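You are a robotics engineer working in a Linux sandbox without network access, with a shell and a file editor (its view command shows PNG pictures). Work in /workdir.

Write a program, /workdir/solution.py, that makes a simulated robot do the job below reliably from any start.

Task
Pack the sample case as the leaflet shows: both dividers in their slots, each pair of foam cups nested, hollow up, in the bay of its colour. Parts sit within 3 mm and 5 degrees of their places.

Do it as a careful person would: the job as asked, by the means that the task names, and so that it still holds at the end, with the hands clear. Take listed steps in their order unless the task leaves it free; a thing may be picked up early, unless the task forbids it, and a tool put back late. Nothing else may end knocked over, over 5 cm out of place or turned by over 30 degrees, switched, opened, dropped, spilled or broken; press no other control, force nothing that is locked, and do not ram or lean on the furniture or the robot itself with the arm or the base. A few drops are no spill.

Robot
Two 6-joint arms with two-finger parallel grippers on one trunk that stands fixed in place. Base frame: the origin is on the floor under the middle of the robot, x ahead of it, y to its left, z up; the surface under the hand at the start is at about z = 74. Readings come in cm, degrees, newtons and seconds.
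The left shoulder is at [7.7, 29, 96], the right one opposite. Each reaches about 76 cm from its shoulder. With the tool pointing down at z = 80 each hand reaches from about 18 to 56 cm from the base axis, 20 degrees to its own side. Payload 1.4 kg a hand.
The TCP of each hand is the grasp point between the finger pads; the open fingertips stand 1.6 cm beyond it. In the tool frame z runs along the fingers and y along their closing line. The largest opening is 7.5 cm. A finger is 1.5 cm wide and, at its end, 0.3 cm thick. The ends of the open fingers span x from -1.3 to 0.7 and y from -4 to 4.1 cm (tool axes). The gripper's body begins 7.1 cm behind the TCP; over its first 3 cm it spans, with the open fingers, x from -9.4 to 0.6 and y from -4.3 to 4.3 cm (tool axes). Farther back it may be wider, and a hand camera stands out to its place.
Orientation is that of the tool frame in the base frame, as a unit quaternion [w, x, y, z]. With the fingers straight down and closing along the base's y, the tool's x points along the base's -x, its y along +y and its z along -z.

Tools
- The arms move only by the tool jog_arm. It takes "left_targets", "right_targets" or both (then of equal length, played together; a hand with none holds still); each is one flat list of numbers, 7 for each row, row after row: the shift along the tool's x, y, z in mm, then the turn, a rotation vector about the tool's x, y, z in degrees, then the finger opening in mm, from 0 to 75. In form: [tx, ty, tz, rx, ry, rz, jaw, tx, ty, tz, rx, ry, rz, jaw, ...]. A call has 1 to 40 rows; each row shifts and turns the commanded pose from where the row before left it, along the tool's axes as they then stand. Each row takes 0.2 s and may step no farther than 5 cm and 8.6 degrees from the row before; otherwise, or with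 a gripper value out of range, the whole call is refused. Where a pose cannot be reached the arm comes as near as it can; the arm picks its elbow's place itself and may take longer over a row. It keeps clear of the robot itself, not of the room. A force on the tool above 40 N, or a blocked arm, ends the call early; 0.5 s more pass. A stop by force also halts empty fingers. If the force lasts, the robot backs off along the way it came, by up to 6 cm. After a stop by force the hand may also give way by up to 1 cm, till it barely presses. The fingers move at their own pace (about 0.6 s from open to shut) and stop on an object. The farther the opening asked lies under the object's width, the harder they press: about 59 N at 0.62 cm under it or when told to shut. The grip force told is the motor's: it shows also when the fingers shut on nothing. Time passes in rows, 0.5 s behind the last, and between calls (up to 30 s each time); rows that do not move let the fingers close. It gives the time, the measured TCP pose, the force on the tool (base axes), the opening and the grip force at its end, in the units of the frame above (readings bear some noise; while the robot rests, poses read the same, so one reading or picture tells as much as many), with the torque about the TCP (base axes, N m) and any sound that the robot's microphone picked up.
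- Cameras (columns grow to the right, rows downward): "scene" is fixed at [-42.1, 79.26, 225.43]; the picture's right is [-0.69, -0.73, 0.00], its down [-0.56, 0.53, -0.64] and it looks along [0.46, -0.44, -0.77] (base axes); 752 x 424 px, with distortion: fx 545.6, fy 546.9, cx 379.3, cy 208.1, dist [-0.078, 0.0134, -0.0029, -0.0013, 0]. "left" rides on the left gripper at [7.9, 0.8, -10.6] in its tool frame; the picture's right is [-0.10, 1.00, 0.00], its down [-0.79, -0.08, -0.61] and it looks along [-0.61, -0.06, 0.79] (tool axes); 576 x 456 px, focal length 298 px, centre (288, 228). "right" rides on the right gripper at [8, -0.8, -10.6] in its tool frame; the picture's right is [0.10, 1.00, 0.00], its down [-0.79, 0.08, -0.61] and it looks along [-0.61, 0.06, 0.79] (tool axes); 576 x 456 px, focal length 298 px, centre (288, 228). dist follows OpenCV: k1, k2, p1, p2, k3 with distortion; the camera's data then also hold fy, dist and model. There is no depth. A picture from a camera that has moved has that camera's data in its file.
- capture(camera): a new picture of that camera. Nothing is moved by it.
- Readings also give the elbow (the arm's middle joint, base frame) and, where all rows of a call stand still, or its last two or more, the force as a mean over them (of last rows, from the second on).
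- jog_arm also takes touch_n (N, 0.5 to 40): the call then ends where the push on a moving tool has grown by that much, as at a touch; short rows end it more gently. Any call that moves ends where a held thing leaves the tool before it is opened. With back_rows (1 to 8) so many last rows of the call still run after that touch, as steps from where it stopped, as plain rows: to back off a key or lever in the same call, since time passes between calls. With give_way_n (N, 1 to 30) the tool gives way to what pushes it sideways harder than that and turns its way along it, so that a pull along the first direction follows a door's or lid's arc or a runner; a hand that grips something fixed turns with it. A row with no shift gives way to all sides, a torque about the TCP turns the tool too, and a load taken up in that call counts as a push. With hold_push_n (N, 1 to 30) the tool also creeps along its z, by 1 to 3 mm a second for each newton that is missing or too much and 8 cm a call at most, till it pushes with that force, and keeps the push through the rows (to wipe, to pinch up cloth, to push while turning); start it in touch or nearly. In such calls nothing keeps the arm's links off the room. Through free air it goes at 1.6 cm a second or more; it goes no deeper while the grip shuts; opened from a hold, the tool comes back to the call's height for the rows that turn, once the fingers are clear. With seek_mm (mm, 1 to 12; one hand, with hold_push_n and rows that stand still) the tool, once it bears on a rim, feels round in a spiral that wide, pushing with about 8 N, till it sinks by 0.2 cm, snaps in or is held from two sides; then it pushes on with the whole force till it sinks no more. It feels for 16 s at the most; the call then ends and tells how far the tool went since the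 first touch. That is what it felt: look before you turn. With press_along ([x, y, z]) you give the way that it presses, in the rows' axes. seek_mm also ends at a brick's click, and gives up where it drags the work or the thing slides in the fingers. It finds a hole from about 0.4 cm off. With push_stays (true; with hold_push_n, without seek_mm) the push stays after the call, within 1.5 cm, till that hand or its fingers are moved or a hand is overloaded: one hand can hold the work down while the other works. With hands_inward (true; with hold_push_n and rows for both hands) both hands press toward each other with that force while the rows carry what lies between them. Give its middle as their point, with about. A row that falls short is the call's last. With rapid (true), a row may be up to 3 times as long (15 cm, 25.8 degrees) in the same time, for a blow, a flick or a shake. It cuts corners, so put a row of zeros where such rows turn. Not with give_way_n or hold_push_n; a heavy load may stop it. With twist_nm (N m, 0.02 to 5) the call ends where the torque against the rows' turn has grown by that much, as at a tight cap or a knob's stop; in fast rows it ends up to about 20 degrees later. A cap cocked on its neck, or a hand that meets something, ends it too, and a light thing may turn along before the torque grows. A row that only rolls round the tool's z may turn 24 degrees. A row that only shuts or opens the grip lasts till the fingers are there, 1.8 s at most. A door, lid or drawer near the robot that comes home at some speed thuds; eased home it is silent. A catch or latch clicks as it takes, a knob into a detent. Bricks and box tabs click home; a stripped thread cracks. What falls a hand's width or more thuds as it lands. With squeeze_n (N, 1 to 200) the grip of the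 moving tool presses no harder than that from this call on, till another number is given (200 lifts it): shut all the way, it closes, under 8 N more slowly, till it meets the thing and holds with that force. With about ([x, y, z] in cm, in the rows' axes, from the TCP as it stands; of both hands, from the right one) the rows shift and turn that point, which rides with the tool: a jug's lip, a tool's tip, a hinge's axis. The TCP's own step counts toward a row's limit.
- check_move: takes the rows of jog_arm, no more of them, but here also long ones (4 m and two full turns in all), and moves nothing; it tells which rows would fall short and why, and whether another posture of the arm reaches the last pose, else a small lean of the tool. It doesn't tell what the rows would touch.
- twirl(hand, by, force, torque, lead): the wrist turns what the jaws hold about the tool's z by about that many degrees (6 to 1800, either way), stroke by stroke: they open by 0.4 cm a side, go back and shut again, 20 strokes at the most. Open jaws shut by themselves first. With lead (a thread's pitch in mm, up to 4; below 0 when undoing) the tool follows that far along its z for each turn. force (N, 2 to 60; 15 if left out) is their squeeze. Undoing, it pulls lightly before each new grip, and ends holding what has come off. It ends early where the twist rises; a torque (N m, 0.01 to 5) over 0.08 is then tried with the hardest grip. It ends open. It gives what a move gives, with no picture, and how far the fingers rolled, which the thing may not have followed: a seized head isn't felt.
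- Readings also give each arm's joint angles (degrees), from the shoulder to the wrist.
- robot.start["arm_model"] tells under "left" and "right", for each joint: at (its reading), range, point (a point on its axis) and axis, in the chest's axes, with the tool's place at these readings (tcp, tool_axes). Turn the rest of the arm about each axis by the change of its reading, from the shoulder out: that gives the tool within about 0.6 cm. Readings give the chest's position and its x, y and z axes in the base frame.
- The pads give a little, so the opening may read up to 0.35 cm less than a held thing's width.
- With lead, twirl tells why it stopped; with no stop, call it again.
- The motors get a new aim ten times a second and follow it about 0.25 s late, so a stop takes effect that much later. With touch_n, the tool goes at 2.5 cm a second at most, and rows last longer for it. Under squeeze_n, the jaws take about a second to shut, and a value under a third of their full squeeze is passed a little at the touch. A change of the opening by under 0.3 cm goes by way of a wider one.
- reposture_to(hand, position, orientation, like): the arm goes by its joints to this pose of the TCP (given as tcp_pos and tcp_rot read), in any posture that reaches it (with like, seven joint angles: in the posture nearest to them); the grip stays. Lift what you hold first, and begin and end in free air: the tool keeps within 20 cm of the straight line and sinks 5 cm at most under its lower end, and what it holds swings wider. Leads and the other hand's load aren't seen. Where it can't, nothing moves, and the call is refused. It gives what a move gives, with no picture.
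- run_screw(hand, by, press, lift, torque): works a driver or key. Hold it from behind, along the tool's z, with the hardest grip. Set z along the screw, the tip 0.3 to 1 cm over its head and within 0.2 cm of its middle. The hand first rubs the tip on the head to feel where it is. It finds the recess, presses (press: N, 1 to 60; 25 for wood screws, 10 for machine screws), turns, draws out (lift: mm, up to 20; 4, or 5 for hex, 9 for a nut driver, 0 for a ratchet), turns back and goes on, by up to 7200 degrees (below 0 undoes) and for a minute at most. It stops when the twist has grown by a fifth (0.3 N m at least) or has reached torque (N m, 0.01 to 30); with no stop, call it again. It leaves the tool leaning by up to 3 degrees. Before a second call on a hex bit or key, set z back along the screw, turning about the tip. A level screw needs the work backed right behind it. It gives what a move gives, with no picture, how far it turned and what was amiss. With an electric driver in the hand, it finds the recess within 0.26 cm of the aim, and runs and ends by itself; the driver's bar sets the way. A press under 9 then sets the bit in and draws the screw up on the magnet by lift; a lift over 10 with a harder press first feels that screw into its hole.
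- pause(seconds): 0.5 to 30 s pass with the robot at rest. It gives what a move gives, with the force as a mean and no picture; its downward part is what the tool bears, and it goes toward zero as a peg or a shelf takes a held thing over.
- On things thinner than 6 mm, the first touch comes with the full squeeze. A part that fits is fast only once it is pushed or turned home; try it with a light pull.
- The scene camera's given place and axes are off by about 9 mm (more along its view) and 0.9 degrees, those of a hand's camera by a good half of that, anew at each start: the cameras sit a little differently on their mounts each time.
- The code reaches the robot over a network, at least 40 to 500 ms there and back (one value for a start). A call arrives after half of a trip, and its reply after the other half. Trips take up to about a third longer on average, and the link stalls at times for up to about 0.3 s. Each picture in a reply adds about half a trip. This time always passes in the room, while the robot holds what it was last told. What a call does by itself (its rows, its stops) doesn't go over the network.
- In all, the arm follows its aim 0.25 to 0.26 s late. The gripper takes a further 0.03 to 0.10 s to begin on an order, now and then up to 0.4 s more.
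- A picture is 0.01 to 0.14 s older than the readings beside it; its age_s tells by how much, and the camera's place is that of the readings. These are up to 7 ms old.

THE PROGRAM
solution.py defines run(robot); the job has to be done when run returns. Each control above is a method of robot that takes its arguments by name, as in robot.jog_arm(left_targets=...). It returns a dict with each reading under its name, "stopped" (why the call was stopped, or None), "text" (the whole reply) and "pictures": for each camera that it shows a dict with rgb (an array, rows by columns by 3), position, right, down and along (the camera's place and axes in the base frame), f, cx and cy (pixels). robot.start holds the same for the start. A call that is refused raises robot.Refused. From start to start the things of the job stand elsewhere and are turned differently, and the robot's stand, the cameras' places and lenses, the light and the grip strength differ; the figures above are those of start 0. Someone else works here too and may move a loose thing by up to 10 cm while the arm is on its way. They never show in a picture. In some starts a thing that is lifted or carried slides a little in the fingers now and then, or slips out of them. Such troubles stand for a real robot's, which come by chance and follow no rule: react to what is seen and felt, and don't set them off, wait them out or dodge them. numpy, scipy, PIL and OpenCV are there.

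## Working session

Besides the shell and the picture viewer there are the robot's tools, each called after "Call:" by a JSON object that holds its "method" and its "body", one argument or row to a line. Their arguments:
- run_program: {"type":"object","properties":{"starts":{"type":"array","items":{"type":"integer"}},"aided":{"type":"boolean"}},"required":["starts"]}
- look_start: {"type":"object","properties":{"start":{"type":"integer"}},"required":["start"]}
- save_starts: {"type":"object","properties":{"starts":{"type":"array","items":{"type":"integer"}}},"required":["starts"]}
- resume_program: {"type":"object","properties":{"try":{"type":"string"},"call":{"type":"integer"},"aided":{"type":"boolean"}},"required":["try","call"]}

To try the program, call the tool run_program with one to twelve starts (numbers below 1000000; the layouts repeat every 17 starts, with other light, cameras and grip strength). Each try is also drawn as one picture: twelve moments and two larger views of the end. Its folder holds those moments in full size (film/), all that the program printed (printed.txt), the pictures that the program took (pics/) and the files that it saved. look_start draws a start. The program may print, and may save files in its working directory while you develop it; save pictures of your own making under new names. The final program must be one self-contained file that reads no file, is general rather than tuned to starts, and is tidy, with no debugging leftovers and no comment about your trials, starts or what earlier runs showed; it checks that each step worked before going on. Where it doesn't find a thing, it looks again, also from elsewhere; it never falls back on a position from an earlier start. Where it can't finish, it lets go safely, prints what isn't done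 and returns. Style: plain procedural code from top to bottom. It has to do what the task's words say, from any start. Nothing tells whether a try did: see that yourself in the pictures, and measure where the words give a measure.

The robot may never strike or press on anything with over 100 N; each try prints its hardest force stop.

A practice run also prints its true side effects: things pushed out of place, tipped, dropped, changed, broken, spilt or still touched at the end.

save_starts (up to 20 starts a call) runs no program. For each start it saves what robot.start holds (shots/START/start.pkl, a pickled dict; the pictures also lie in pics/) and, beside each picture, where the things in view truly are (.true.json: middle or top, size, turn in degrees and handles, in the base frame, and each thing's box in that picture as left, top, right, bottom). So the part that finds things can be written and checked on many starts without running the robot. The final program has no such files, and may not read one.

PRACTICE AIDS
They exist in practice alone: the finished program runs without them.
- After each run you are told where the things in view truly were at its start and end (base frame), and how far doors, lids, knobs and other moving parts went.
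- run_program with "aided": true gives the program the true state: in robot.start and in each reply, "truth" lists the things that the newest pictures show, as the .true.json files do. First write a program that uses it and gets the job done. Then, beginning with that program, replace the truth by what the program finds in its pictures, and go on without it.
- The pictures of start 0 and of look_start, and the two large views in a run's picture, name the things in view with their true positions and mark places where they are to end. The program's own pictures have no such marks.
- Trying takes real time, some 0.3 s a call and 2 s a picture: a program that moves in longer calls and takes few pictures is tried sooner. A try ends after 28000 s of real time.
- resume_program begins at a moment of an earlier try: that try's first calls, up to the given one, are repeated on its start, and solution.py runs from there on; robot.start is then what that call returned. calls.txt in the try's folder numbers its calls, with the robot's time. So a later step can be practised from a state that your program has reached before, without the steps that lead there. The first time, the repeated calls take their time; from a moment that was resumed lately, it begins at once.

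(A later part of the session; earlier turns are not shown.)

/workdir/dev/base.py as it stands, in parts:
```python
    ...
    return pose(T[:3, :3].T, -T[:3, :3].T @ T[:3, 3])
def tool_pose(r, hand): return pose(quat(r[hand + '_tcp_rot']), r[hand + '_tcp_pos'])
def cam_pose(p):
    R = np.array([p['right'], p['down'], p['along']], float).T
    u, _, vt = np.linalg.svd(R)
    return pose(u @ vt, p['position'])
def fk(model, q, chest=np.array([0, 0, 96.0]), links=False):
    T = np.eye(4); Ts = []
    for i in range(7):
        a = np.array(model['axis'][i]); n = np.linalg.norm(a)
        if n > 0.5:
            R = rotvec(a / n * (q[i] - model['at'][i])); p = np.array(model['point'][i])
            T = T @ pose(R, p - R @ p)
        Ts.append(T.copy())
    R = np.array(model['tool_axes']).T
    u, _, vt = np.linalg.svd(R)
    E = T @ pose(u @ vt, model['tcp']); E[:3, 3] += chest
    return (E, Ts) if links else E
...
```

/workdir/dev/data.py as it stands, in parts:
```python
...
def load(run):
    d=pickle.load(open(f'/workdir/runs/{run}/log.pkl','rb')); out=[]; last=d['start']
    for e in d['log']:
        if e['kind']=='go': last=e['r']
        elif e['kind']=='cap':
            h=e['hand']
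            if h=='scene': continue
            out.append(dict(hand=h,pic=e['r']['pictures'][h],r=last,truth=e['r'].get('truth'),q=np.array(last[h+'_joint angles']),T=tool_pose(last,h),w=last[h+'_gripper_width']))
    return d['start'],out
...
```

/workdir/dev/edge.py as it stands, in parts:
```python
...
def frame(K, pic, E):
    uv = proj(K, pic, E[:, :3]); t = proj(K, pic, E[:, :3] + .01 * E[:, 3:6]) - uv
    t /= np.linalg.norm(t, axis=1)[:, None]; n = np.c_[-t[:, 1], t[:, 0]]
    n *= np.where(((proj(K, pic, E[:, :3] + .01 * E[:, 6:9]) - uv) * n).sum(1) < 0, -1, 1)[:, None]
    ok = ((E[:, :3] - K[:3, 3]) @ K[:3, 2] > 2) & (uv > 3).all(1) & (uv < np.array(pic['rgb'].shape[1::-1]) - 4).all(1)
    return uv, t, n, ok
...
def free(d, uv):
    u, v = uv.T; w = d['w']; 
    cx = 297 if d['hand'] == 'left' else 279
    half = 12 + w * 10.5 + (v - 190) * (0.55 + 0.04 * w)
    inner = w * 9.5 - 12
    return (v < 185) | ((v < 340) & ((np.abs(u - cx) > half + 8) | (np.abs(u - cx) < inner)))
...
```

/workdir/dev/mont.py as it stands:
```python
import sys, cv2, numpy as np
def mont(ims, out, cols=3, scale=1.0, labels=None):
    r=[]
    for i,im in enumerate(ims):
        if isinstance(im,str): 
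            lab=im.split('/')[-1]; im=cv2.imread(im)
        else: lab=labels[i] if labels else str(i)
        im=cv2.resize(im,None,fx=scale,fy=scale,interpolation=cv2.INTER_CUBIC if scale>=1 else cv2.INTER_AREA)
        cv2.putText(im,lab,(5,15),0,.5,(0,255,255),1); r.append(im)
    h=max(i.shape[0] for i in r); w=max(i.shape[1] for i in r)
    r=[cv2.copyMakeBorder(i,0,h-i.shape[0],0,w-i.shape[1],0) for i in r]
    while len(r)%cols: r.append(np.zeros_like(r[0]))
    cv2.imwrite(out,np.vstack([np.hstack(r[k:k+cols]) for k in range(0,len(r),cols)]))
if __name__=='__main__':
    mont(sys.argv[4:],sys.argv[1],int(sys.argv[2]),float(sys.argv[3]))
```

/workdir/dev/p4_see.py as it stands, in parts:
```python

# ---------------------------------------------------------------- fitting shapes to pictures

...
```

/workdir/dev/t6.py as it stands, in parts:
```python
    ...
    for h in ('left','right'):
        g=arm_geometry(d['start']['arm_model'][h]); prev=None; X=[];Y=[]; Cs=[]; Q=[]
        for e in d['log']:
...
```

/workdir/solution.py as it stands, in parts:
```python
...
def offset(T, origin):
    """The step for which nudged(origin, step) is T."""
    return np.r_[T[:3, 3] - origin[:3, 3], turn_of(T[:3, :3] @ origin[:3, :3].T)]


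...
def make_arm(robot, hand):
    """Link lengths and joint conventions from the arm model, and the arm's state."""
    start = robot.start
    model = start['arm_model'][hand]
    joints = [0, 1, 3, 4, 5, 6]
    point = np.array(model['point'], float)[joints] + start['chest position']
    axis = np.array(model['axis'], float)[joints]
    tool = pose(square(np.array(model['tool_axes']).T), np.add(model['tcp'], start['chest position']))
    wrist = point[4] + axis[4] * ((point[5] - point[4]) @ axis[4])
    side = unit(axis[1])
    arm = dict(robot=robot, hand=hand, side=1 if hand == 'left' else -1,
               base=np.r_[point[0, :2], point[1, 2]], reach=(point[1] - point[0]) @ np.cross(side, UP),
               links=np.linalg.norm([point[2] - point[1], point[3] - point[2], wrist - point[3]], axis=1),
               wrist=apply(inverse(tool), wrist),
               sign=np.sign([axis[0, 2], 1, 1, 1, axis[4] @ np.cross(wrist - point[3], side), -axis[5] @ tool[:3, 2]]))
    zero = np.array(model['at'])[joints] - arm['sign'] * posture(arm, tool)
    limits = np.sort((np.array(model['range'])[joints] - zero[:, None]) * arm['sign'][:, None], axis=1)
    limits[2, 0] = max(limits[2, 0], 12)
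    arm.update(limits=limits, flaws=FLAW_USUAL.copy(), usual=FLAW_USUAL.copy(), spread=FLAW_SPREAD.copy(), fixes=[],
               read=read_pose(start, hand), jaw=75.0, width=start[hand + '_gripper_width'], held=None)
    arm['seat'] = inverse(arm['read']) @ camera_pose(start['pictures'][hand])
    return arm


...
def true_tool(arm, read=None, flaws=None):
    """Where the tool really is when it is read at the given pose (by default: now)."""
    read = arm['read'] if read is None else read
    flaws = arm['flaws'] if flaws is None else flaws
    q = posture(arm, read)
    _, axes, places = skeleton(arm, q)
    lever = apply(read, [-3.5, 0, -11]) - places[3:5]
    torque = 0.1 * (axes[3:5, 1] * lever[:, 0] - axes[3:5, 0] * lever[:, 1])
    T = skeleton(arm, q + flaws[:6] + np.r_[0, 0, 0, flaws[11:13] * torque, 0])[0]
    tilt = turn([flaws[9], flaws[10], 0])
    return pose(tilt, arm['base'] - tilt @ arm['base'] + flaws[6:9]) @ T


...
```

View /workdir/tmp/m.png

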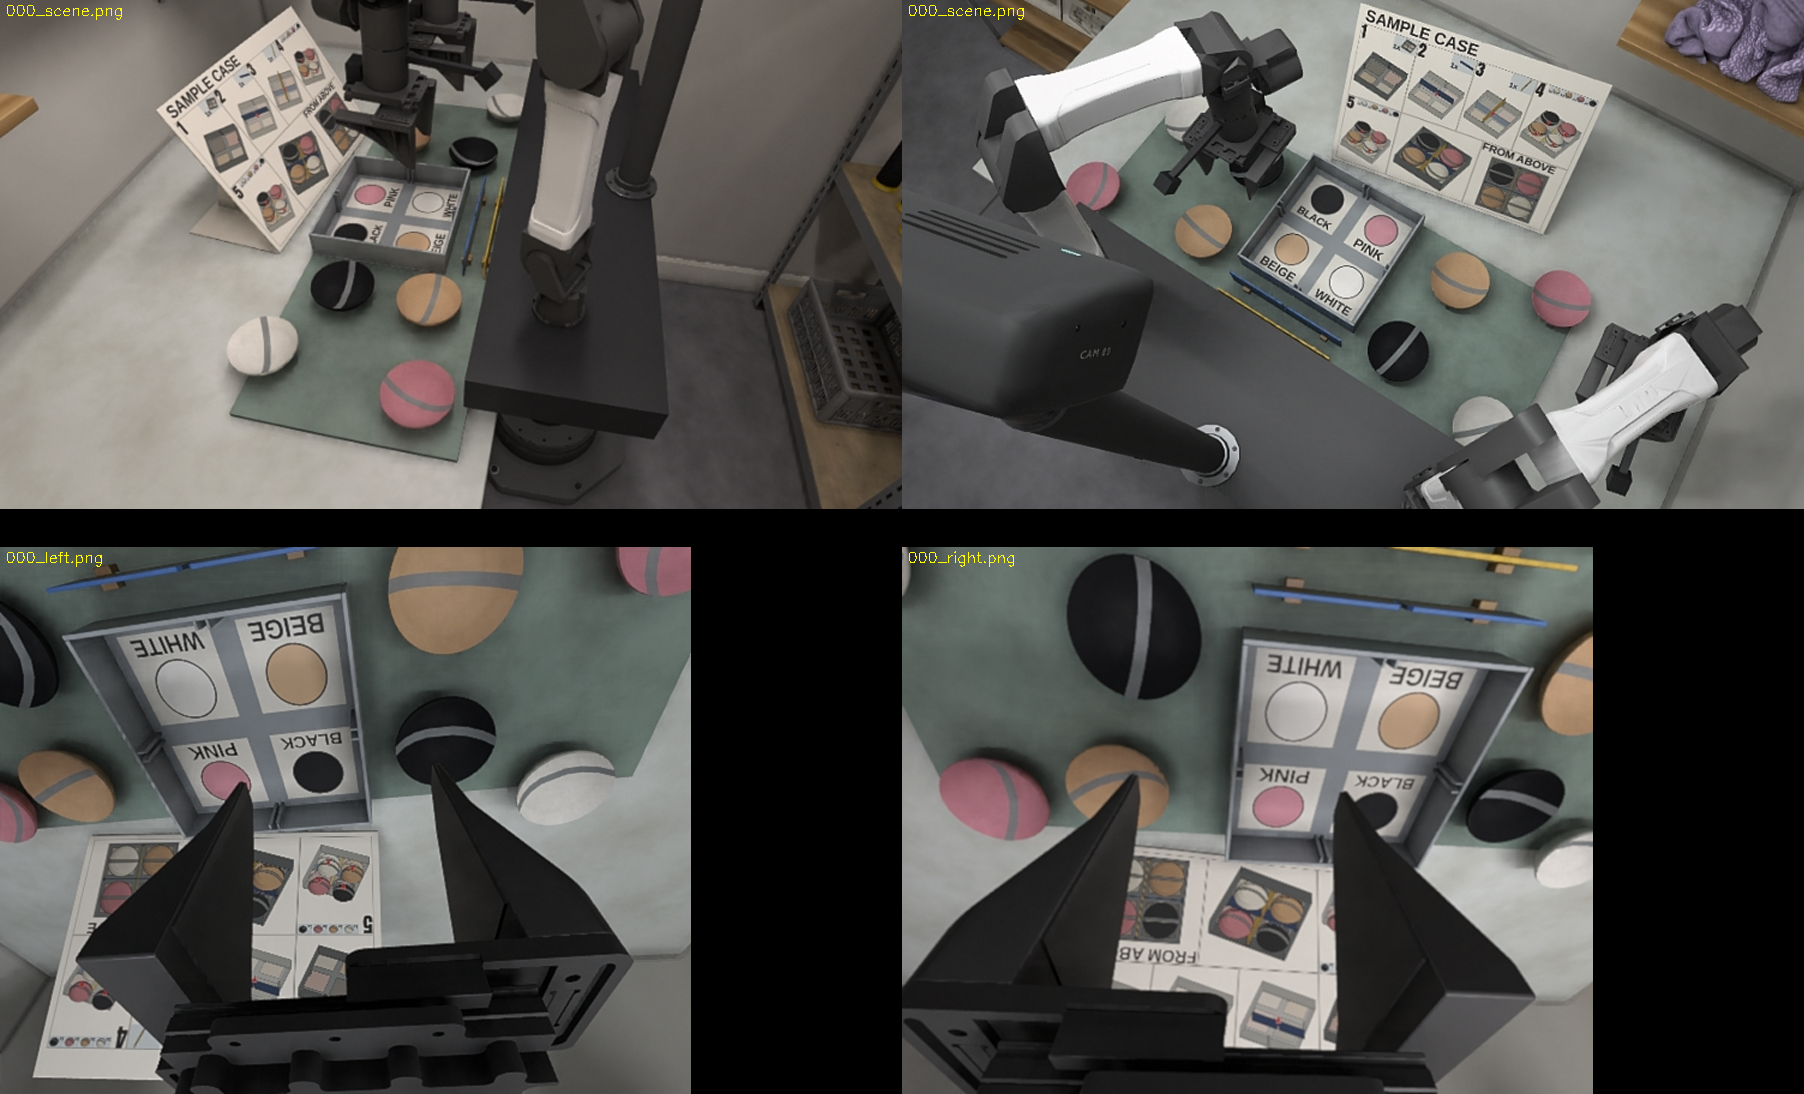

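```bash
cd /workdir/dev; mkdir -p old; cp p*.py old/; cat > p1_math.py <<'E'
"""Pack the sample case: two crossed dividers, then a nested pair of foam cups in each bay.

Lengths are in cm and angles in degrees. Poses are 4 x 4 matrices in the robot's base frame, with z counted from the
board. Most pose functions take whole arrays of poses.
"""
import itertools

import cv2
import numpy as np
from scipy.optimize import least_squares
from scipy.spatial.transform import Rotation

HANDS = ('left', 'right')
UP = np.array([0.0, 0.0, 1.0])
BOARD_HEIGHT = 74.8


class Trouble(Exception):
    """A step could not be done as planned."""


# ---------------------------------------------------------------- poses

def length(v):
    return np.linalg.norm(v, axis=-1)


def unit(v):
    return np.asarray(v, float) / (length(v)[..., None] + 1e-12)


def wrap(angle, half=180.0):
    return (angle + half) % (2 * half) - half


def stack(*columns):
    return np.stack(np.broadcast_arrays(*columns), axis=-1).astype(float)


def grid(*values):
    """Every combination of the values, as one array for each."""
    return [a.ravel() for a in np.meshgrid(*values, indexing='ij')]


def turn(x=0.0, y=0.0, z=0.0):
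    """Pose that turns by the rotation vector (x, y, z)."""
    v = np.radians(stack(x, y, z))
    return pose(Rotation.from_rotvec(v.reshape(-1, 3)).as_matrix().reshape(v.shape + (3,)))


def shift(x=0.0, y=0.0, z=0.0):
    return pose(np.eye(3), stack(x, y, z))


def pose(R, p=(0, 0, 0)):
    R, p = np.asarray(R, float), np.asarray(p, float)
    T = np.zeros(np.broadcast_shapes(R.shape[:-2], p.shape[:-1]) + (4, 4))
    T[..., :3, :3], T[..., :3, 3], T[..., 3, 3] = R, p, 1
    return T


def inverse(T):
    return np.linalg.inv(T)


def apply(T, points):
    origin = T[:3, 3] if T.ndim == 2 else T[..., None, :3, 3]
    return np.asarray(points, float) @ T[..., :3, :3].swapaxes(-1, -2) + origin


def nudged(T, step):
    """T shifted by step[:3] and turned about its own origin by step[3:], in the outer frame's axes."""
    step = np.asarray(step, float)
    R = turn(*np.moveaxis(step[..., 3:], -1, 0))[..., :3, :3]
    return pose(R @ T[..., :3, :3], T[..., :3, 3] + step[..., :3])


def offset(T, origin):
    """The step for which nudged(origin, step) is T."""
    R = T[..., :3, :3] @ origin[..., :3, :3].swapaxes(-1, -2)
    angles = np.degrees(Rotation.from_matrix(R.reshape(-1, 3, 3)).as_rotvec()).reshape(R.shape[:-1])
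    return np.concatenate([T[..., :3, 3] - origin[..., :3, 3], angles], axis=-1)


def apart(A, B):
    """Distance and angle between two poses."""
    step = offset(A, B)
    return length(step[..., :3]), length(step[..., 3:])


def square(R):
    u, _, vt = np.linalg.svd(np.asarray(R, float))
    return u @ vt


def heading(T):
    return np.degrees(np.arctan2(T[..., 1, 0] - T[..., 0, 1], T[..., 0, 0] + T[..., 1, 1]))


def tilt_of(T):
    return np.degrees(np.arccos(np.clip(T[..., 2, 2], -1, 1)))


def levelled(T, z=0.0):
    return shift(T[0, 3], T[1, 3], z) @ turn(z=heading(T))


def tool_at(x, y, z, yaw=0.0, pitch=0.0):
    """Fingers down, with the camera looking toward the heading yaw; pitch swings the fingers that way."""
    return shift(x, y, z) @ turn(z=yaw) @ turn(y=180 - np.asarray(pitch))


# ---------------------------------------------------------------- the arms

# What an arm's readings miss: joint zeros (6), place and tilt of its base (5), sag of the wrist (2) and the camera's
# seat (6), with the spreads to expect before anything is seen.
FLAW_USUAL = np.array([0, 0.6, 0, 0, 0, 0, 0, 0, 0.1, 0, -0.7, 0.4, 0.75, 0, 0, 0, 0, 0, 0])
FLAW_SPREAD = np.array([1.5, 1, 1, 3.5, 2.5, 2.5, 1.5, 1.5, 1.5, 0.7, 0.7, 0.2, 0.2, 0.5, 0.5, 0.5, 0.6, 0.6, 0.6])


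def read_pose(reply, hand):
    w, x, y, z = reply[hand + '_tcp_rot']
    return pose(Rotation.from_quat([x, y, z, w]).as_matrix(), reply[hand + '_tcp_pos'] - BOARD_HEIGHT * UP)


def camera_pose(picture):
    axes = square(np.array([picture['right'], picture['down'], picture['along']]).T)
    return pose(axes, picture['position'] - BOARD_HEIGHT * UP)


def make_arm(robot, hand):
    """Link lengths and joint limits from the arm model, and the arm's state."""
    start = robot.start
    model = start['arm_model'][hand]
    joints = [0, 1, 3, 4, 5, 6]
    chest = start['chest position'] - BOARD_HEIGHT * UP
    point = np.array(model['point'], float)[joints] + chest
    axis = np.array(model['axis'], float)[joints]
    tool = pose(square(np.array(model['tool_axes']).T), model['tcp'] + chest)
    wrist = point[4] + axis[4] * ((point[5] - point[4]) @ axis[4])
    side = unit(axis[1])
    arm = dict(robot=robot, hand=hand, side=1 if hand == 'left' else -1,
               base=np.r_[point[0, :2], point[1, 2]], reach=(point[1] - point[0]) @ np.cross(side, UP),
               links=length([point[2] - point[1], point[3] - point[2], wrist - point[3]]),
               wrist=apply(inverse(tool), wrist), flaws=FLAW_USUAL.copy(), read=read_pose(start, hand),
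               jaw=75.0, width=start[hand + '_gripper_width'], thing=None, held=None)
    sign = np.sign([axis[0, 2], 1, 1, 1, axis[4] @ np.cross(wrist - point[3], side), -axis[5] @ tool[:3, 2]])
    zero = np.array(model['at'])[joints] - sign * posture(arm, tool)
    arm['limits'] = np.sort((np.array(model['range'])[joints] - zero[:, None]) * sign[:, None], axis=1)
    arm['limits'][2, 0] = max(arm['limits'][2, 0], 15)
    arm['seat'] = inverse(arm['read']) @ camera_pose(start['pictures'][hand])
    return arm


def posture(arm, T):
    """Joint angles (base, shoulder, elbow, wrist pitch, wrist yaw, roll) for a tool pose as it is read."""
    R = T[..., :3, :3]
    wrist = T[..., :3, 3] + R @ arm['wrist'] - arm['base']
    upper, fore, last = arm['links']
    swing = np.arctan2(wrist[..., 1], wrist[..., 0])
    local = np.cos(swing)[..., None] * R[..., 0, :] + np.sin(swing)[..., None] * R[..., 1, :]
    across = np.cos(swing)[..., None] * R[..., 1, :] - np.sin(swing)[..., None] * R[..., 0, :]
    pitch = np.arctan2(local[..., 2], R[..., 2, 2]) % (2 * np.pi)
    back = np.cos(pitch)[..., None] * local - np.sin(pitch)[..., None] * R[..., 2, :]
    r = length(wrist[..., :2]) - arm['reach'] - last * np.sin(pitch)
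    h = wrist[..., 2] - last * np.cos(pitch)
    elbow = np.arccos(np.clip((r * r + h * h - upper ** 2 - fore ** 2) / (2 * upper * fore), -1, 1))
    shoulder = np.arctan2(r, h) - np.arctan2(fore * np.sin(elbow), upper + fore * np.cos(elbow))
    return wrap(np.degrees(stack(swing, shoulder, elbow, pitch - shoulder - elbow,
                                 np.arcsin(np.clip(across[..., 2], -1, 1)), np.arctan2(back[..., 1], back[..., 0]))))


def skeleton(arm, q):
    """At joint angles q: the tool pose, the places of elbow, forearm's end and wrist, and the two wrist axes."""
    q = np.radians(q)
    out = stack(np.cos(q[..., 0]), np.sin(q[..., 0]), 0)
    side = stack(-out[..., 1], out[..., 0], 0)
    angles = np.cumsum(q[..., 1:4], axis=-1)[..., None]
    links = np.sin(angles) * out[..., None, :] + np.cos(angles) * UP
    places = (arm['base'] + arm['reach'] * out)[..., None, :] + np.cumsum(links * arm['links'][:, None], axis=-2)
    last, yaw, roll = links[..., 2, :], q[..., 4:5], q[..., 5:6]
    back = np.cross(side, last)
    y = np.cos(yaw) * side - np.sin(yaw) * last
    R = np.stack([np.cos(roll) * back - np.sin(roll) * y, np.sin(roll) * back + np.cos(roll) * y,
                  np.cos(yaw) * last + np.sin(yaw) * side], axis=-1)
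    return pose(R, places[..., 2, :] - R @ arm['wrist']), places, np.stack([side, -back], axis=-2)


def joint_room(arm, read):
    """Degrees left to the nearest joint limit; below zero where the pose cannot be reached."""
    q = posture(arm, read)
    return np.minimum(q - arm['limits'][:, 0], arm['limits'][:, 1] - q).min(-1)


def mounting(arm):
    return nudged(pose(np.eye(3), arm['base']), np.r_[arm['flaws'][6:11], 0]) @ pose(np.eye(3), -arm['base'])


def true_tool(arm, read=None):
    """Where the tool really is when it is read at the given pose (by default: now)."""
    read = arm['read'] if read is None else read
    q = posture(arm, read)
    _, places, axes = skeleton(arm, q)
    lever = apply(read, [[-3.5, 0, -11]]) - places[..., 1:, :]
    q[..., 3:5] += 0.1 * arm['flaws'][11:13] * np.cross(lever, axes)[..., 2]
    return mounting(arm) @ skeleton(arm, q + arm['flaws'][:6])[0]


def camera_seat(arm):
    """The camera's true pose in the tool frame."""
    return nudged(np.eye(4), arm['flaws'][13:]) @ arm['seat']


def reading_for(arm, T):
    """The pose that is read when the tool really is at T."""
    wanted = posture(arm, inverse(mounting(arm)) @ T)
    q = wanted - arm['flaws'][:6]
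    q = q + wanted - posture(arm, inverse(mounting(arm)) @ true_tool(arm, skeleton(arm, q)[0]))
    return np.where((wanted[..., 2] > 10)[..., None, None], skeleton(arm, q)[0], shift(z=500))
E
cat > p2_move.py <<'E'


# ---------------------------------------------------------------- moving

def jog(arm, path=(), jaw=None, rest=0, **options):
    """Play poses (as they are to be read) as rows, counted from the present reading. Tells why it stopped, if so."""
    hand = arm['hand']
    if jaw is not None:
        arm['jaw'] = float(jaw)
    poses = np.array([arm['read'], *path])
    if len(path) and joint_room(arm, poses[1:]).min() < min(0.0, joint_room(arm, poses[0]) - 0.5):
        raise Trouble('a pose is out of reach')
    poses = np.concatenate([poses, poses[[-1] * rest]])
    rows = offset(inverse(poses[:-1]) @ poses[1:], np.eye(4)) * [10, 10, 10, 1, 1, 1]
    rows = np.c_[rows, np.full(len(rows), arm['jaw'])]
    for k in range(0, len(rows), 40):
        reply = arm['robot'].jog_arm(**{hand + '_targets': rows[k:k + 40].ravel().tolist()}, **options)
        arm.update(read=read_pose(reply, hand), width=reply[hand + '_gripper_width'])
        if reply['stopped']:
            return reply['stopped']
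    return None


def straight(A, B, step=1.5):
    """Poses along the straight way from A to B, B included."""
    distance, angle = apart(A, B)
    count = int(np.ceil(max(distance / step, angle / min(3 * step, 6), 1)))
    return nudged(A, np.arange(1, count + 1)[:, None] / count * offset(B, A))


def sweep(arm, postures, step=3.0):
    """Poses that lead evenly through the given joint angles, gently at both ends."""
    fine = np.vstack([np.linspace(a, b, 20) for a, b in zip(postures, postures[1:])])
    poses = skeleton(arm, fine)[0]
    distance, angle = apart(poses[1:], poses[:-1])
    gone = np.r_[0, np.cumsum(np.maximum(distance / step, angle / (2.2 * step)) + 1e-6)]
    speed = np.ones(int(np.ceil(gone[-1])) + 1)
    speed[[0, -1]] = 0.5
    marks = np.cumsum(speed) / speed.sum() * gone[-1]
    return skeleton(arm, stack(*[np.interp(marks, gone, joint) for joint in fine.T]))[0]


def slide(arm, T, step=1.5, **options):
    """Move the true tool straight to T."""
    return jog(arm, reading_for(arm, straight(true_tool(arm), T, step)), **options)


def settle(arm, T, within=0.06, lever=8.0, tries=5):
    """Work against the joints' friction until the true tool rests at T; errors of angle count at the given lever."""
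    for gain in np.linspace(0.9, 0.6, tries):
        miss = offset(reading_for(arm, T), arm['read'])
        if max(length(miss[:3]), np.radians(length(miss[3:])) * lever) < within:
            return
        jog(arm, straight(arm['read'], nudged(arm['read'], gain * miss), 1.0), rest=1)


def set_jaw(arm, opening, **options):
    jog(arm, jaw=opening, rest=3, **options)
E
cat > p3_shapes.py <<'E'


# ---------------------------------------------------------------- shapes
# The case's frame lies under its middle, x pointing away from the robot. A cup's lies under its foot, x along the
# stripe. A divider's lies at its middle, x along it and z upward as it is packed.

CASE_OUT, CASE_IN, CASE_TOP, FLOOR = 11.8, 11.4, 5.0, 0.42
BAY, CARD, DISC, DISC_SHIFT = 5.79, 4.51, 3.07, 1.09
BAYS = BAY * stack(*grid([1, -1], [1, -1]), 0)
WALLS = [(turn(z=90 * k) @ shift(11.6, 0, 2.5), np.array([0.2, CASE_OUT, 2.5])) for k in range(4)]
PLATE = np.array([11.25, 0.15, 2.2])
CUP_OUTSIDE = np.array([[1.06, -0.05], [2.78, 0.66], [3.98, 1.68], [4.82, 2.91], [5.01, 3.69]])
CUP_INSIDE = np.array([[0.0, 0.6], [1.43, 0.65], [2.7, 1.17], [3.9, 2.12], [4.87, 3.47]])
CUP_RADIUS, CUP_TOP = CUP_OUTSIDE[-1]
CUP_BALL, STRIPE, NESTED = 5.42, 0.5, 0.73
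# Sections of a finger: z, its two edges in x, and its inner and outer face beyond the jaws' opening.
FINGER = np.array([[1.5, -0.35, 0.62, 0.0, 0.2], [-1.3, -3.2, 0.62, 0.1, 0.65], [-3.5, -5.8, 0.62, 0.2, 1.6],
                   [-4.7, -9.7, 0.62, 0.25, 2.15], [-6.0, -9.9, 0.62, 0.3, 2.4]])
TIP = FINGER[0, 0]


def ring(radius, z, count):
    a = np.arange(count) * 2 * np.pi / count
    return stack(radius * np.cos(a), radius * np.sin(a), z)


def corners(half):
    return stack(*grid([-1, 1], [-1, 1], [-1, 1])) * half


def edge(a, b, side, step=0.5):
    """Samples of a straight edge as rows of point, direction, and the way to its marked (bright or inner) side."""
    a, b = np.asarray(a, float), np.asarray(b, float)
    n = max(1, int(length(b - a) / step))
    t = (np.arange(n)[:, None] + 0.5) / n
    return np.c_[a + t * (b - a), np.tile(unit(b - a), (n, 1)), np.tile(side, (n, 1))]


def moved_edges(T, edges):
    R = T[:3, :3]
    return np.c_[apply(T, edges[:, :3]), edges[:, 3:6] @ R.T, edges[:, 6:9] @ R.T]


def fourfold(edges):
    return np.vstack([moved_edges(turn(z=90 * k), edges) for k in range(4)])


def floor_edges():
    """The borders of the four cards in the case and of the colour discs on them."""
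    card = fourfold(edge([CARD, -4.2, 0], [CARD, 4.2, 0], [-1, 0, 0]))
    out = ring(1, 0, 32)
    disc = np.c_[DISC * out + [DISC_SHIFT, 0, 0], np.cross(UP, out), out]
    return np.vstack([moved_edges(shift(x, y, FLOOR + 0.04), np.vstack([card, disc])) for x, y, _ in BAYS])


def finger_section(z, width, side):
    """The four corners of a finger's cross-section at tool height z."""
    x0, x1, inner, outer = [np.interp(-z, -FINGER[:, 0], FINGER[:, k]) for k in range(1, 5)]
    return np.array([[x, side * (width / 2 + y), z] for x in (x0, x1) for y in (inner, outer)])


FLOOR_EDGES = floor_edges()
RIM_EDGES = fourfold(np.vstack([edge([CASE_OUT, -11.3, CASE_TOP], [CASE_OUT, 11.3, CASE_TOP], [-1, 0, 0]),
                                edge([CASE_IN, -11, CASE_TOP], [CASE_IN, 11, CASE_TOP], [1, 0, 0])]))
CUP_HULL = np.vstack([ring(r, z, int(7 * r) * 2) for r, z in CUP_OUTSIDE])
SKIN = {'cup': np.vstack([ring(r, z, int(5 * r)) for r, z in CUP_OUTSIDE[[0, 2, 4]]]),
        'divider': stack(*grid(np.linspace(-1, 1, 24), [0], [-1, 0, 1])) * PLATE}
E
```

```text
(no output)
```

```bash
cd /workdir/dev; python3 - <<'E'
import pickle
d=pickle.load(open('../shots/5/start.pkl','rb'))
print(repr(d['left_tcp_pos']),repr(d['left_tcp_rot']),repr(d['chest position']),d['left_gripper_width'],d['left_joint angles'])
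d=pickle.load(open('../runs/004_start4/log.pkl','rb'))
r=[e for e in d['log'] if e['kind']=='go'][8]['r']; print(r['left_tcp_rot'].tolist() if hasattr(r['left_tcp_rot'],'tolist') else r['left_tcp_rot'],r['left_tcp_pos'],r['text'])
E
cat > p4_see.py <<'E'


# ---------------------------------------------------------------- pictures

GREY = np.ones(3) / 3
COLOUR_AXES = np.array([GREY, [1.0, -1.0, 0.0], [0.4, 0.4, -0.8]])


def project(view, points):
    c = apply(inverse(view['pose']), points)
    return c[..., :2] / np.maximum(c[..., 2:], 0.5) * view['f'] + view['centre']


def sample(image, uv):
    flat = np.asarray(uv, np.float32).reshape(-1, uv.shape[-2], 2)
    values = cv2.remap(image, flat[..., 0], flat[..., 1], cv2.INTER_LINEAR, borderMode=cv2.BORDER_REPLICATE)
    return values.reshape(uv.shape[:-1] + image.shape[2:])


def make_view(world, arm, picture):
    """A hand camera's picture with its true pose and the mask of the pixels that the hands leave free."""
    read = camera_pose(picture) @ inverse(arm['seat'])
    view = dict(image=cv2.GaussianBlur(picture['rgb'].astype(np.float32), (0, 0), 0.7), f=picture['f'], read=read,
                centre=np.array([picture['cx'], picture['cy']]) - 0.5, pose=true_tool(arm, read) @ camera_seat(arm))
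    mask = np.zeros(picture['rgb'].shape[:2], np.uint8)
    mask[[0, -1]] = mask[:, [0, -1]] = 1
    for each in world['arms']:
        T = true_tool(each, read if each is arm else None)
        pieces = [np.vstack([finger_section(z, each['width'], side) for z in pair])
                  for side in (-1, 1) for pair in zip(FINGER[:-1, 0], FINGER[1:, 0])]
        pieces.append(corners([5.3, 4.6, 2.3]) + [-4.6, 0, -8])
        for piece in pieces:
            points = apply(T, piece)
            if each is arm or apply(inverse(view['pose']), points)[:, 2].min() > 2:
                cv2.fillConvexPoly(mask, cv2.convexHull(np.round(project(view, points)).astype(np.int32)), 1)
    view['free'] = (1 - cv2.dilate(mask, np.ones((7, 7), np.uint8))).astype(np.float32)
    return view


def look(world, arm):
    return make_view(world, arm, arm['robot'].capture(camera=arm['hand'])['pictures'][arm['hand']])


def place_of(thing):
    """Where a thing is taken to be now; it may ride with a hand or with the case."""
    carrier = thing['carrier']
    if carrier is None:
        return thing['pose']
    return (true_tool(carrier) if 'hand' in carrier else carrier['pose']) @ thing['pose']


def put(thing, T, carrier=None):
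    thing.update(carrier=carrier, pose=np.eye(4))
    thing['pose'] = inverse(place_of(thing)) @ T


def solids(world, without=()):
    """The known things as boxes (pose, half size) and cups (pose)."""
    case = world['case']
    boxes = [] if case['pose'] is None else [(case['pose'] @ T, half) for T, half in WALLS]
    things = [t for t in world['things'] if t['pose'] is not None and not any(t is other for other in without)]
    boxes += [(place_of(t), PLATE) for t in things if t['kind'] == 'divider']
    return boxes, [place_of(t) for t in things if t['kind'] == 'cup']


def in_sight(view, points, boxes=(), cups=()):
    """Which points are in the picture, and not behind a hand, a box or a cup."""
    eye = view['pose'][:3, 3]
    seen = ((points - eye) @ view['pose'][:3, 2] > 2) & (sample(view['free'], project(view, points)) > 0.9)
    for T, half in boxes:
        a = apply(inverse(T), points)
        t = (np.array([-1, 1])[:, None, None] * (half - 0.03) - a) / (apply(inverse(T), eye) - a + 1e-9)
        near, far = t.min(0).max(1), t.max(0).min(1)
        seen &= (near > far) | (far < 0) | (near > 1)
    for T in cups:
        a = apply(inverse(T), points)
        d = apply(inverse(T), eye) - a + 1e-9
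        for radius, z in CUP_OUTSIDE[1:]:
            t = (z - a[:, 2]) / d[:, 2]
            seen &= (t < 0) | (t > 1) | (length(a[:, :2] + t[:, None] * d[:, :2]) > radius + 0.15)
    return seen


def tone(rgb):
    """Brightness (logarithmic) and two tints, scaled so that shading counts little."""
    c = rgb @ COLOUR_AXES.T
    return np.concatenate([0.5 * np.log(c[..., :1] + 20), 1.5 * c[..., 1:] / (c[..., :1] + 30)], axis=-1)


def match_edges(view, edges, reach, key=None, inside=None):
    """The picture's edge next to each sample: a rise of the colour mix `key` toward the marked side, or else any
    change of colour, the more readily where the marked side has the tone `inside`."""
    uv = project(view, edges[:, :3])
    along = unit(project(view, edges[:, :3] + 0.01 * edges[:, 3:6]) - uv)
    normal = np.c_[-along[:, 1], along[:, 0]]
    normal[((project(view, edges[:, :3] + 0.01 * edges[:, 6:9]) - uv) * normal).sum(1) < 0] *= -1
    s = np.arange(-reach - 2, reach + 2.01, 0.5)
    line = uv[:, None] + s[:, None] * normal[:, None]
    profile = sum(sample(view['image'], line + k * along[:, None]) for k in (-1.2, 0, 1.2)) / 3
    slope = (profile[:, 2:] - profile[:, :-2]) / (profile.mean((1, 2))[:, None, None] + 20)
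    slope = length(slope @ COLOUR_AXES.T) if key is None else slope @ key
    before, here, after = slope[:, 2:-4], slope[:, 3:-3], slope[:, 4:-2]
    s = s[4:-4]
    score = np.sqrt(np.clip(here, 0, 0.1)) * ((here >= after) & (here > before) & (here > 0.015))
    score = score * np.exp(-(s / reach) ** 2)
    if inside is not None:
        score = score / (1 + (length(tone(profile[:, 8:]) - inside) / 0.2) ** 2)
    i, k = np.arange(len(uv)), score.argmax(1)
    a, b, c = before[i, k], here[i, k], after[i, k]
    return s[k] + 0.25 * (a - c) / np.minimum(a - 2 * b + c, -1e-6), normal, score[i, k] > 0


def loose(distance, angle):
    """Weight that lets a pose stray by about these cm and degrees (numbers or triples)."""
    return np.diag(1 / np.r_[np.broadcast_to(distance, 3), np.broadcast_to(angle, 3)])


def fit_edges(T, views, outline, reaches, weight, expected=None):
    """Refine the pose T so that outline(T, view, reach), a list of (edges, key, inside), lies on the pictures' edges.
    `weight` ties it to the expected pose. Gives the pose, the share and count of samples met, and the information."""
    expected = T if expected is None else expected
    tie = weight.T @ weight
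    for reach in reaches:
        slopes, misses, total = [np.zeros((0, 6))], [np.zeros(0)], 0
        for view in views:
            for edges, key, inside in outline(T, view, reach):
                if not len(edges):
                    continue
                total += len(edges)
                miss, normal, good = match_edges(view, edges, reach, key, inside)
                points, normal = edges[good, :3], normal[good]
                c = apply(inverse(view['pose']), points)
                pull = np.c_[normal, -(normal * c[:, :2]).sum(1) / c[:, 2]] * view['f'] / c[:, 2:]
                pull = pull @ view['pose'][:3, :3].T
                slopes.append(np.c_[pull, np.radians(np.cross(points - T[:3, 3], pull))])
                misses.append(miss[good])
        slopes, misses, step = np.vstack(slopes), np.concatenate(misses), np.zeros(6)
        for scale in np.array([0.5, 0.35, 0.25, 0.2, 0.2]) * max(reach, 2.5):
            trust = 1 / (1 + ((misses - slopes @ step) / scale) ** 2) / max(1, reach / 3) ** 2
            information = slopes.T @ (slopes * trust[:, None])
            step = np.linalg.solve(information + tie, slopes.T @ (trust * misses) + tie @ offset(expected, T))
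        T = nudged(T, step)
    count = int((np.abs(misses - slopes @ step) < 0.6).sum())
    return dict(pose=T, share=count / max(total, 1), count=count, information=information)


def search(view, layers, yaws, count, span=48, cell=0.4):
    """The likeliest level poses (z = 0) of a shape, given as layers of edges that each lie at one height."""
    slopes = [cv2.Sobel(tone(view['image']).astype(np.float32), -1, *order) / 8 for order in ((1, 0), (0, 1))]
    ahead = view['pose'][:3, 3] + 25 * view['pose'][:3, :3] @ [0, -0.4, 1]
    steps = np.arange(-span, span, cell)
    x, y = np.meshgrid(ahead[0] + steps, ahead[1] + steps)
    scores = np.zeros((len(yaws),) + x.shape, np.float32)
    for edges in layers:
        points = stack(x, y, edges[0, 2])
        uv = project(view, points)
        du, dv = [sample(slope, uv) for slope in slopes]
        gx, gy = [du * d[..., :1] + dv * d[..., 1:] for d in np.gradient(uv, axis=(1, 0))]
        power = (du ** 2 + dv ** 2).sum(-1)
        field = ((gx + 1j * gy) ** 2).sum(-1) / ((gx ** 2 + gy ** 2).sum(-1) + 1e-12) * power / (power + 0.012 ** 2)
        field *= sample(view['free'], uv) * ((points - view['pose'][:3, 3]) @ view['pose'][:3, 2] > 5)
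        for score, yaw in zip(scores, yaws):
            turned = moved_edges(turn(z=yaw), edges)
            middle = int(np.abs(turned[:, :2]).max() / cell) + 3
            kernel = np.zeros((2 * middle + 1,) * 2, complex)
            column, row = np.round(turned[:, :2].T / cell).astype(int) + middle
            np.add.at(kernel, (row, column), -(turned[:, 3] + 1j * turned[:, 4]) ** 2)
            for part in (np.real, np.imag):
                score += cv2.filter2D(part(field).astype(np.float32), -1, cv2.GaussianBlur(part(kernel), (0, 0), 0.8))
    best, which, found = scores.max(0), scores.argmax(0), []
    for _ in range(count):
        k = np.unravel_index(best.argmax(), best.shape)
        found.append((float(best[k]), shift(x[k], y[k]) @ turn(z=yaws[which[k]])))
        best[np.hypot(x - x[k], y - y[k]) < 2] = -np.inf
    return found


# ---------------------------------------------------------------- the case

def fit_case(world, view, T, reaches, weight):
    def outline(T, view, reach):
        edges = moved_edges(T, np.vstack([FLOOR_EDGES, RIM_EDGES]))
        boxes, cups = solids(dict(world, case=dict(pose=None)))
        walls = [(T @ wall, half) for wall, half in WALLS]
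        return [(edges[in_sight(view, edges[:, :3], boxes + walls, cups)], GREY, None)]
    return fit_edges(T, [view], outline, reaches, weight)


def search_case(world, view, aim_error):
    """The best fit of the case anywhere in the picture; the camera's aim may be off by aim_error degrees."""
    guesses = []
    for x, y in set(itertools.product((-aim_error, 0, aim_error), repeat=2)):
        aimed = nudged(view['pose'], [0, 0, 0, x, y, 0])
        for score, T in search(dict(view, pose=aimed), [FLOOR_EDGES, RIM_EDGES], np.arange(-36, 37, 4), 3):
            guesses.append((score, view['pose'] @ inverse(aimed) @ T))
    guesses.sort(key=lambda guess: -guess[0])
    weight = loose([2, 2, 0.3 + aim_error], [0.5 + aim_error, 0.5 + aim_error, 4])
    fits = [fit_case(world, view, T, (10, 7, 5, 3, 2, 2), weight) for _, T in guesses[:5]]
    return max(fits, key=lambda fit: fit['count'] * fit['share'])
E
cat > lib.py <<'E'
import glob, pickle, types, json, time, sys
for _f in sorted(glob.glob('/workdir/dev/p[0-9]_*.py')): exec(compile(open(_f).read(), _f, 'exec'))
from mont import mont
np.set_printoptions(precision=2, suppress=True, linewidth=170)
def fake(s): return types.SimpleNamespace(start=pickle.load(open(f'/workdir/shots/{s}/start.pkl','rb')))
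def truth(s): return json.load(open(f'/workdir/shots/{s}/pics/000_scene.true.json'))['things']
def draw(view, pts, zoom=1, colour=(0,255,0), im=None):
    if im is None: im=cv2.resize((255*(np.clip(view['image'],0,255)[...,::-1]/255)**.8).astype(np.uint8),None,fx=zoom,fy=zoom,interpolation=cv2.INTER_CUBIC)
    if len(pts):
        for p in (project(view,pts[:,:3])+.5)*zoom-.5:
            if np.abs(p).max()<5000: cv2.circle(im,tuple((p*16).astype(int)),10,colour,-1,cv2.LINE_AA,4)
    return im
E
cat > t13.py <<'E'
from lib import *
ims=[]
for s in range(17):
    r=fake(s); W=dict(arms=[make_arm(r,h) for h in HANDS],case=dict(pose=None),things=[])
    c=[t for t in truth(s) if t['name']=='sample case'][0]['centre']
    for a in W['arms']:
        if s==0:
            T=tool_at(35,10*a['side'],10,[0,30,-50],[0,20,10]); print(offset(true_tool(a,reading_for(a,T)),T), offset(skeleton(a,posture(a,T))[0],T))
        v=make_view(W,a,r.start['pictures'][a['hand']]); t=time.time(); f=search_case(W,v,4)
        print(s,a['hand'],f['count'],round(f['share'],2),offset(f['pose'],shift(c[0],c[1])),round(time.time()-t,1))
E
python3 t13.py
```

```text
[28.09, 18.13, 100.71] [-0.001, 0.003, 1.0, 0.004] [0.0, 0.01, 96.0] 7.51 [24.4, 4.5, 0.0, 93.8, 82.0, 90.4, 24.1]
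[0.267, 0.732, 0.627, 0.005] [45.21, 8.78, 85.34] time: 19.6
left_tcp_pos: [45.21, 8.78, 85.34]
left_tcp_rot: [0.267, 0.732, 0.627, 0.005]
left_contact_force: [3.4, -1.7, 0.7]
left_mean force: [2.98, -1.08, -0.16]
left_moment: [0.03, 0.02, 0.04]
left_gripper_width: 7.5
left_grasp_force: 0.1
left_joint angles: [30.1, 22.9, 0.0, 111.4, 16.0, 80.7, -66.4]
left_elbow: [16.4, 23.99, 120.03]
right_tcp_pos: [24.08, -44.88, 96.99]
right_tcp_rot: [0.0, 0.26, 0.965, -0.002]
right_contact_force: [-1.2, 1.4, -0.4]
right_mean force: [-1.26, 1.07, -0.27]
right_moment: [-0.02, -0.02, -0.04]
right_gripper_width: 7.54
right_grasp_force: 0.2
right_joint angles: [-37.9, 1.2, 0.0, 105.7, 73.0, 90.2, -7.7]
right_elbow: [7.81, -31.51, 122.21]
left joints allow a turn about the tool's z of: [50.0, -190.0]
chest position: [0.0, -0.01, 95.99]
chest axes: [[1.0, 0.0, 0.0], [0.0, 1.0, 0.0], [0.0, 0.0, 1.0]]
[[ 0.  0. -0.  0. -0. -0.]
 [-0.  0. -0. -0.  0. -0.]
 [-0.  0.  0.  0.  0.  0.]] [[ 0. -0.  0. -0. -0. -0.]
 [-0.  0. -0. -0.  0.  0.]
 [-0.  0. -0.  0.  0. -0.]]
0 left 527 0.94 [-0.15  2.22 -0.42  2.27  1.77  0.65] 2.7
[[ 0. -0. -0. -0. -0.  0.]
 [-0. -0. -0. -0.  0. -0.]
 [-0. -0.  0. -0.  0.  0.]] [[-0. -0.  0. -0.  0. -0.]
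 [-0.  0.  0.  0. -0.  0.]
 [-0.  0.  0. -0.  0.  0.]]
0 right 271 0.79 [ 1.9  -2.01 -0.69 -1.1  -0.89 -2.92] 2.4
1 left 494 0.9 [-0.87 -0.12  0.38  0.7  -0.08 -2.35] 2.9
1 right 551 0.87 [ 0.67 -0.57 -0.51 -1.69 -0.42  4.02] 2.9
2 left 592 0.92 [ 1.22 -0.44 -0.27 -1.94 -1.06  1.66] 2.9
2 right 469 0.87 [ 1.12  1.83  1.78  2.74 -2.28 -1.42] 2.5
3 left 453 0.93 [-0.47 -0.57 -0.26 -0.39  0.57 -1.19] 2.8
3 right 172 0.81 [-0.74 -1.12 -1.4  -1.79 -0.5   0.77] 2.6
4 left 549 0.93 [-0.12  2.01 -1.7   2.56  3.46 -0.42] 2.4
4 right 482 0.9 [ 1.56 -0.8   0.43 -0.51 -2.32 -3.19] 2.4
5 left 650 0.94 [-1.14  2.2  -1.18  2.67  3.46  1.74] 2.4
5 right 581 0.88 [-0.14 -2.13  0.21 -2.78  0.07  0.2 ] 2.7
6 left 516 0.9 [ 1.6  -1.13  2.1  -1.4  -4.24  1.43] 3.1
6 right 575 0.9 [ 0.45  0.16  1.04  1.35  0.07 -2.2 ] 2.7
7 left 533 0.88 [ 0.61 -1.    0.23 -1.61  0.02  2.19] 2.8
7 right 71 0.29 [-0.43 -5.71 -2.01 -7.59 -2.54  2.65] 3.3
8 left 427 0.88 [-0.42 -0.62  1.58 -1.21 -0.56  0.28] 2.9
8 right 521 0.91 [ 2.72  0.27  0.18  1.29 -3.   -3.42] 2.8
9 left 159 0.82 [ 0.18 -0.3   1.97 -1.6  -0.99  0.43] 3.2
9 right 505 0.91 [-0.5   2.02  1.03  2.28 -0.72  2.54] 3.8
10 left 521 0.89 [-0.09 -0.13 -1.88  0.91  1.78 -2.09] 2.6
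10 right 505 0.82 [-0.82  1.64  1.44  1.93  0.22  1.21] 2.7
11 left 121 0.21 [-12.34  32.26   0.2    5.28  -4.18  -4.11] 2.8
11 right 492 0.91 [ 0.56 -0.42  0.78 -0.41 -1.02 -0.25] 2.4
12 left 542 0.92 [-1.17  1.92 -0.79  0.92  2.68  0.9 ] 2.5
12 right 518 0.93 [ 0.86  0.37 -0.21  1.35  0.53 -3.04] 2.7
13 left 246 0.85 [-0.34  1.42  0.5   1.56 -1.71 -1.  ] 2.5
13 right 432 0.89 [ 0.58  0.07  1.   -0.09 -2.01  0.21] 2.6
14 left 627 0.93 [ 0.6  -0.56  0.22 -0.62 -1.71 -1.23] 2.8
14 right 107 0.32 [ 32.47   0.13  -3.06   1.27  -0.82 -11.02] 2.7
15 left 555 0.88 [ 0.95  0.16 -1.32  1.01 -0.8   1.1 ] 2.9
15 right 574 0.92 [ 0.79  2.6   0.95  2.28 -3.3   1.74] 2.8
16 left 509 0.92 [ 0.58 -1.01  1.   -1.93 -1.33  0.14] 2.8
16 right 138 0.7 [-1.6   0.46 -0.35 -0.48 -0.52  1.38] 2.7
```

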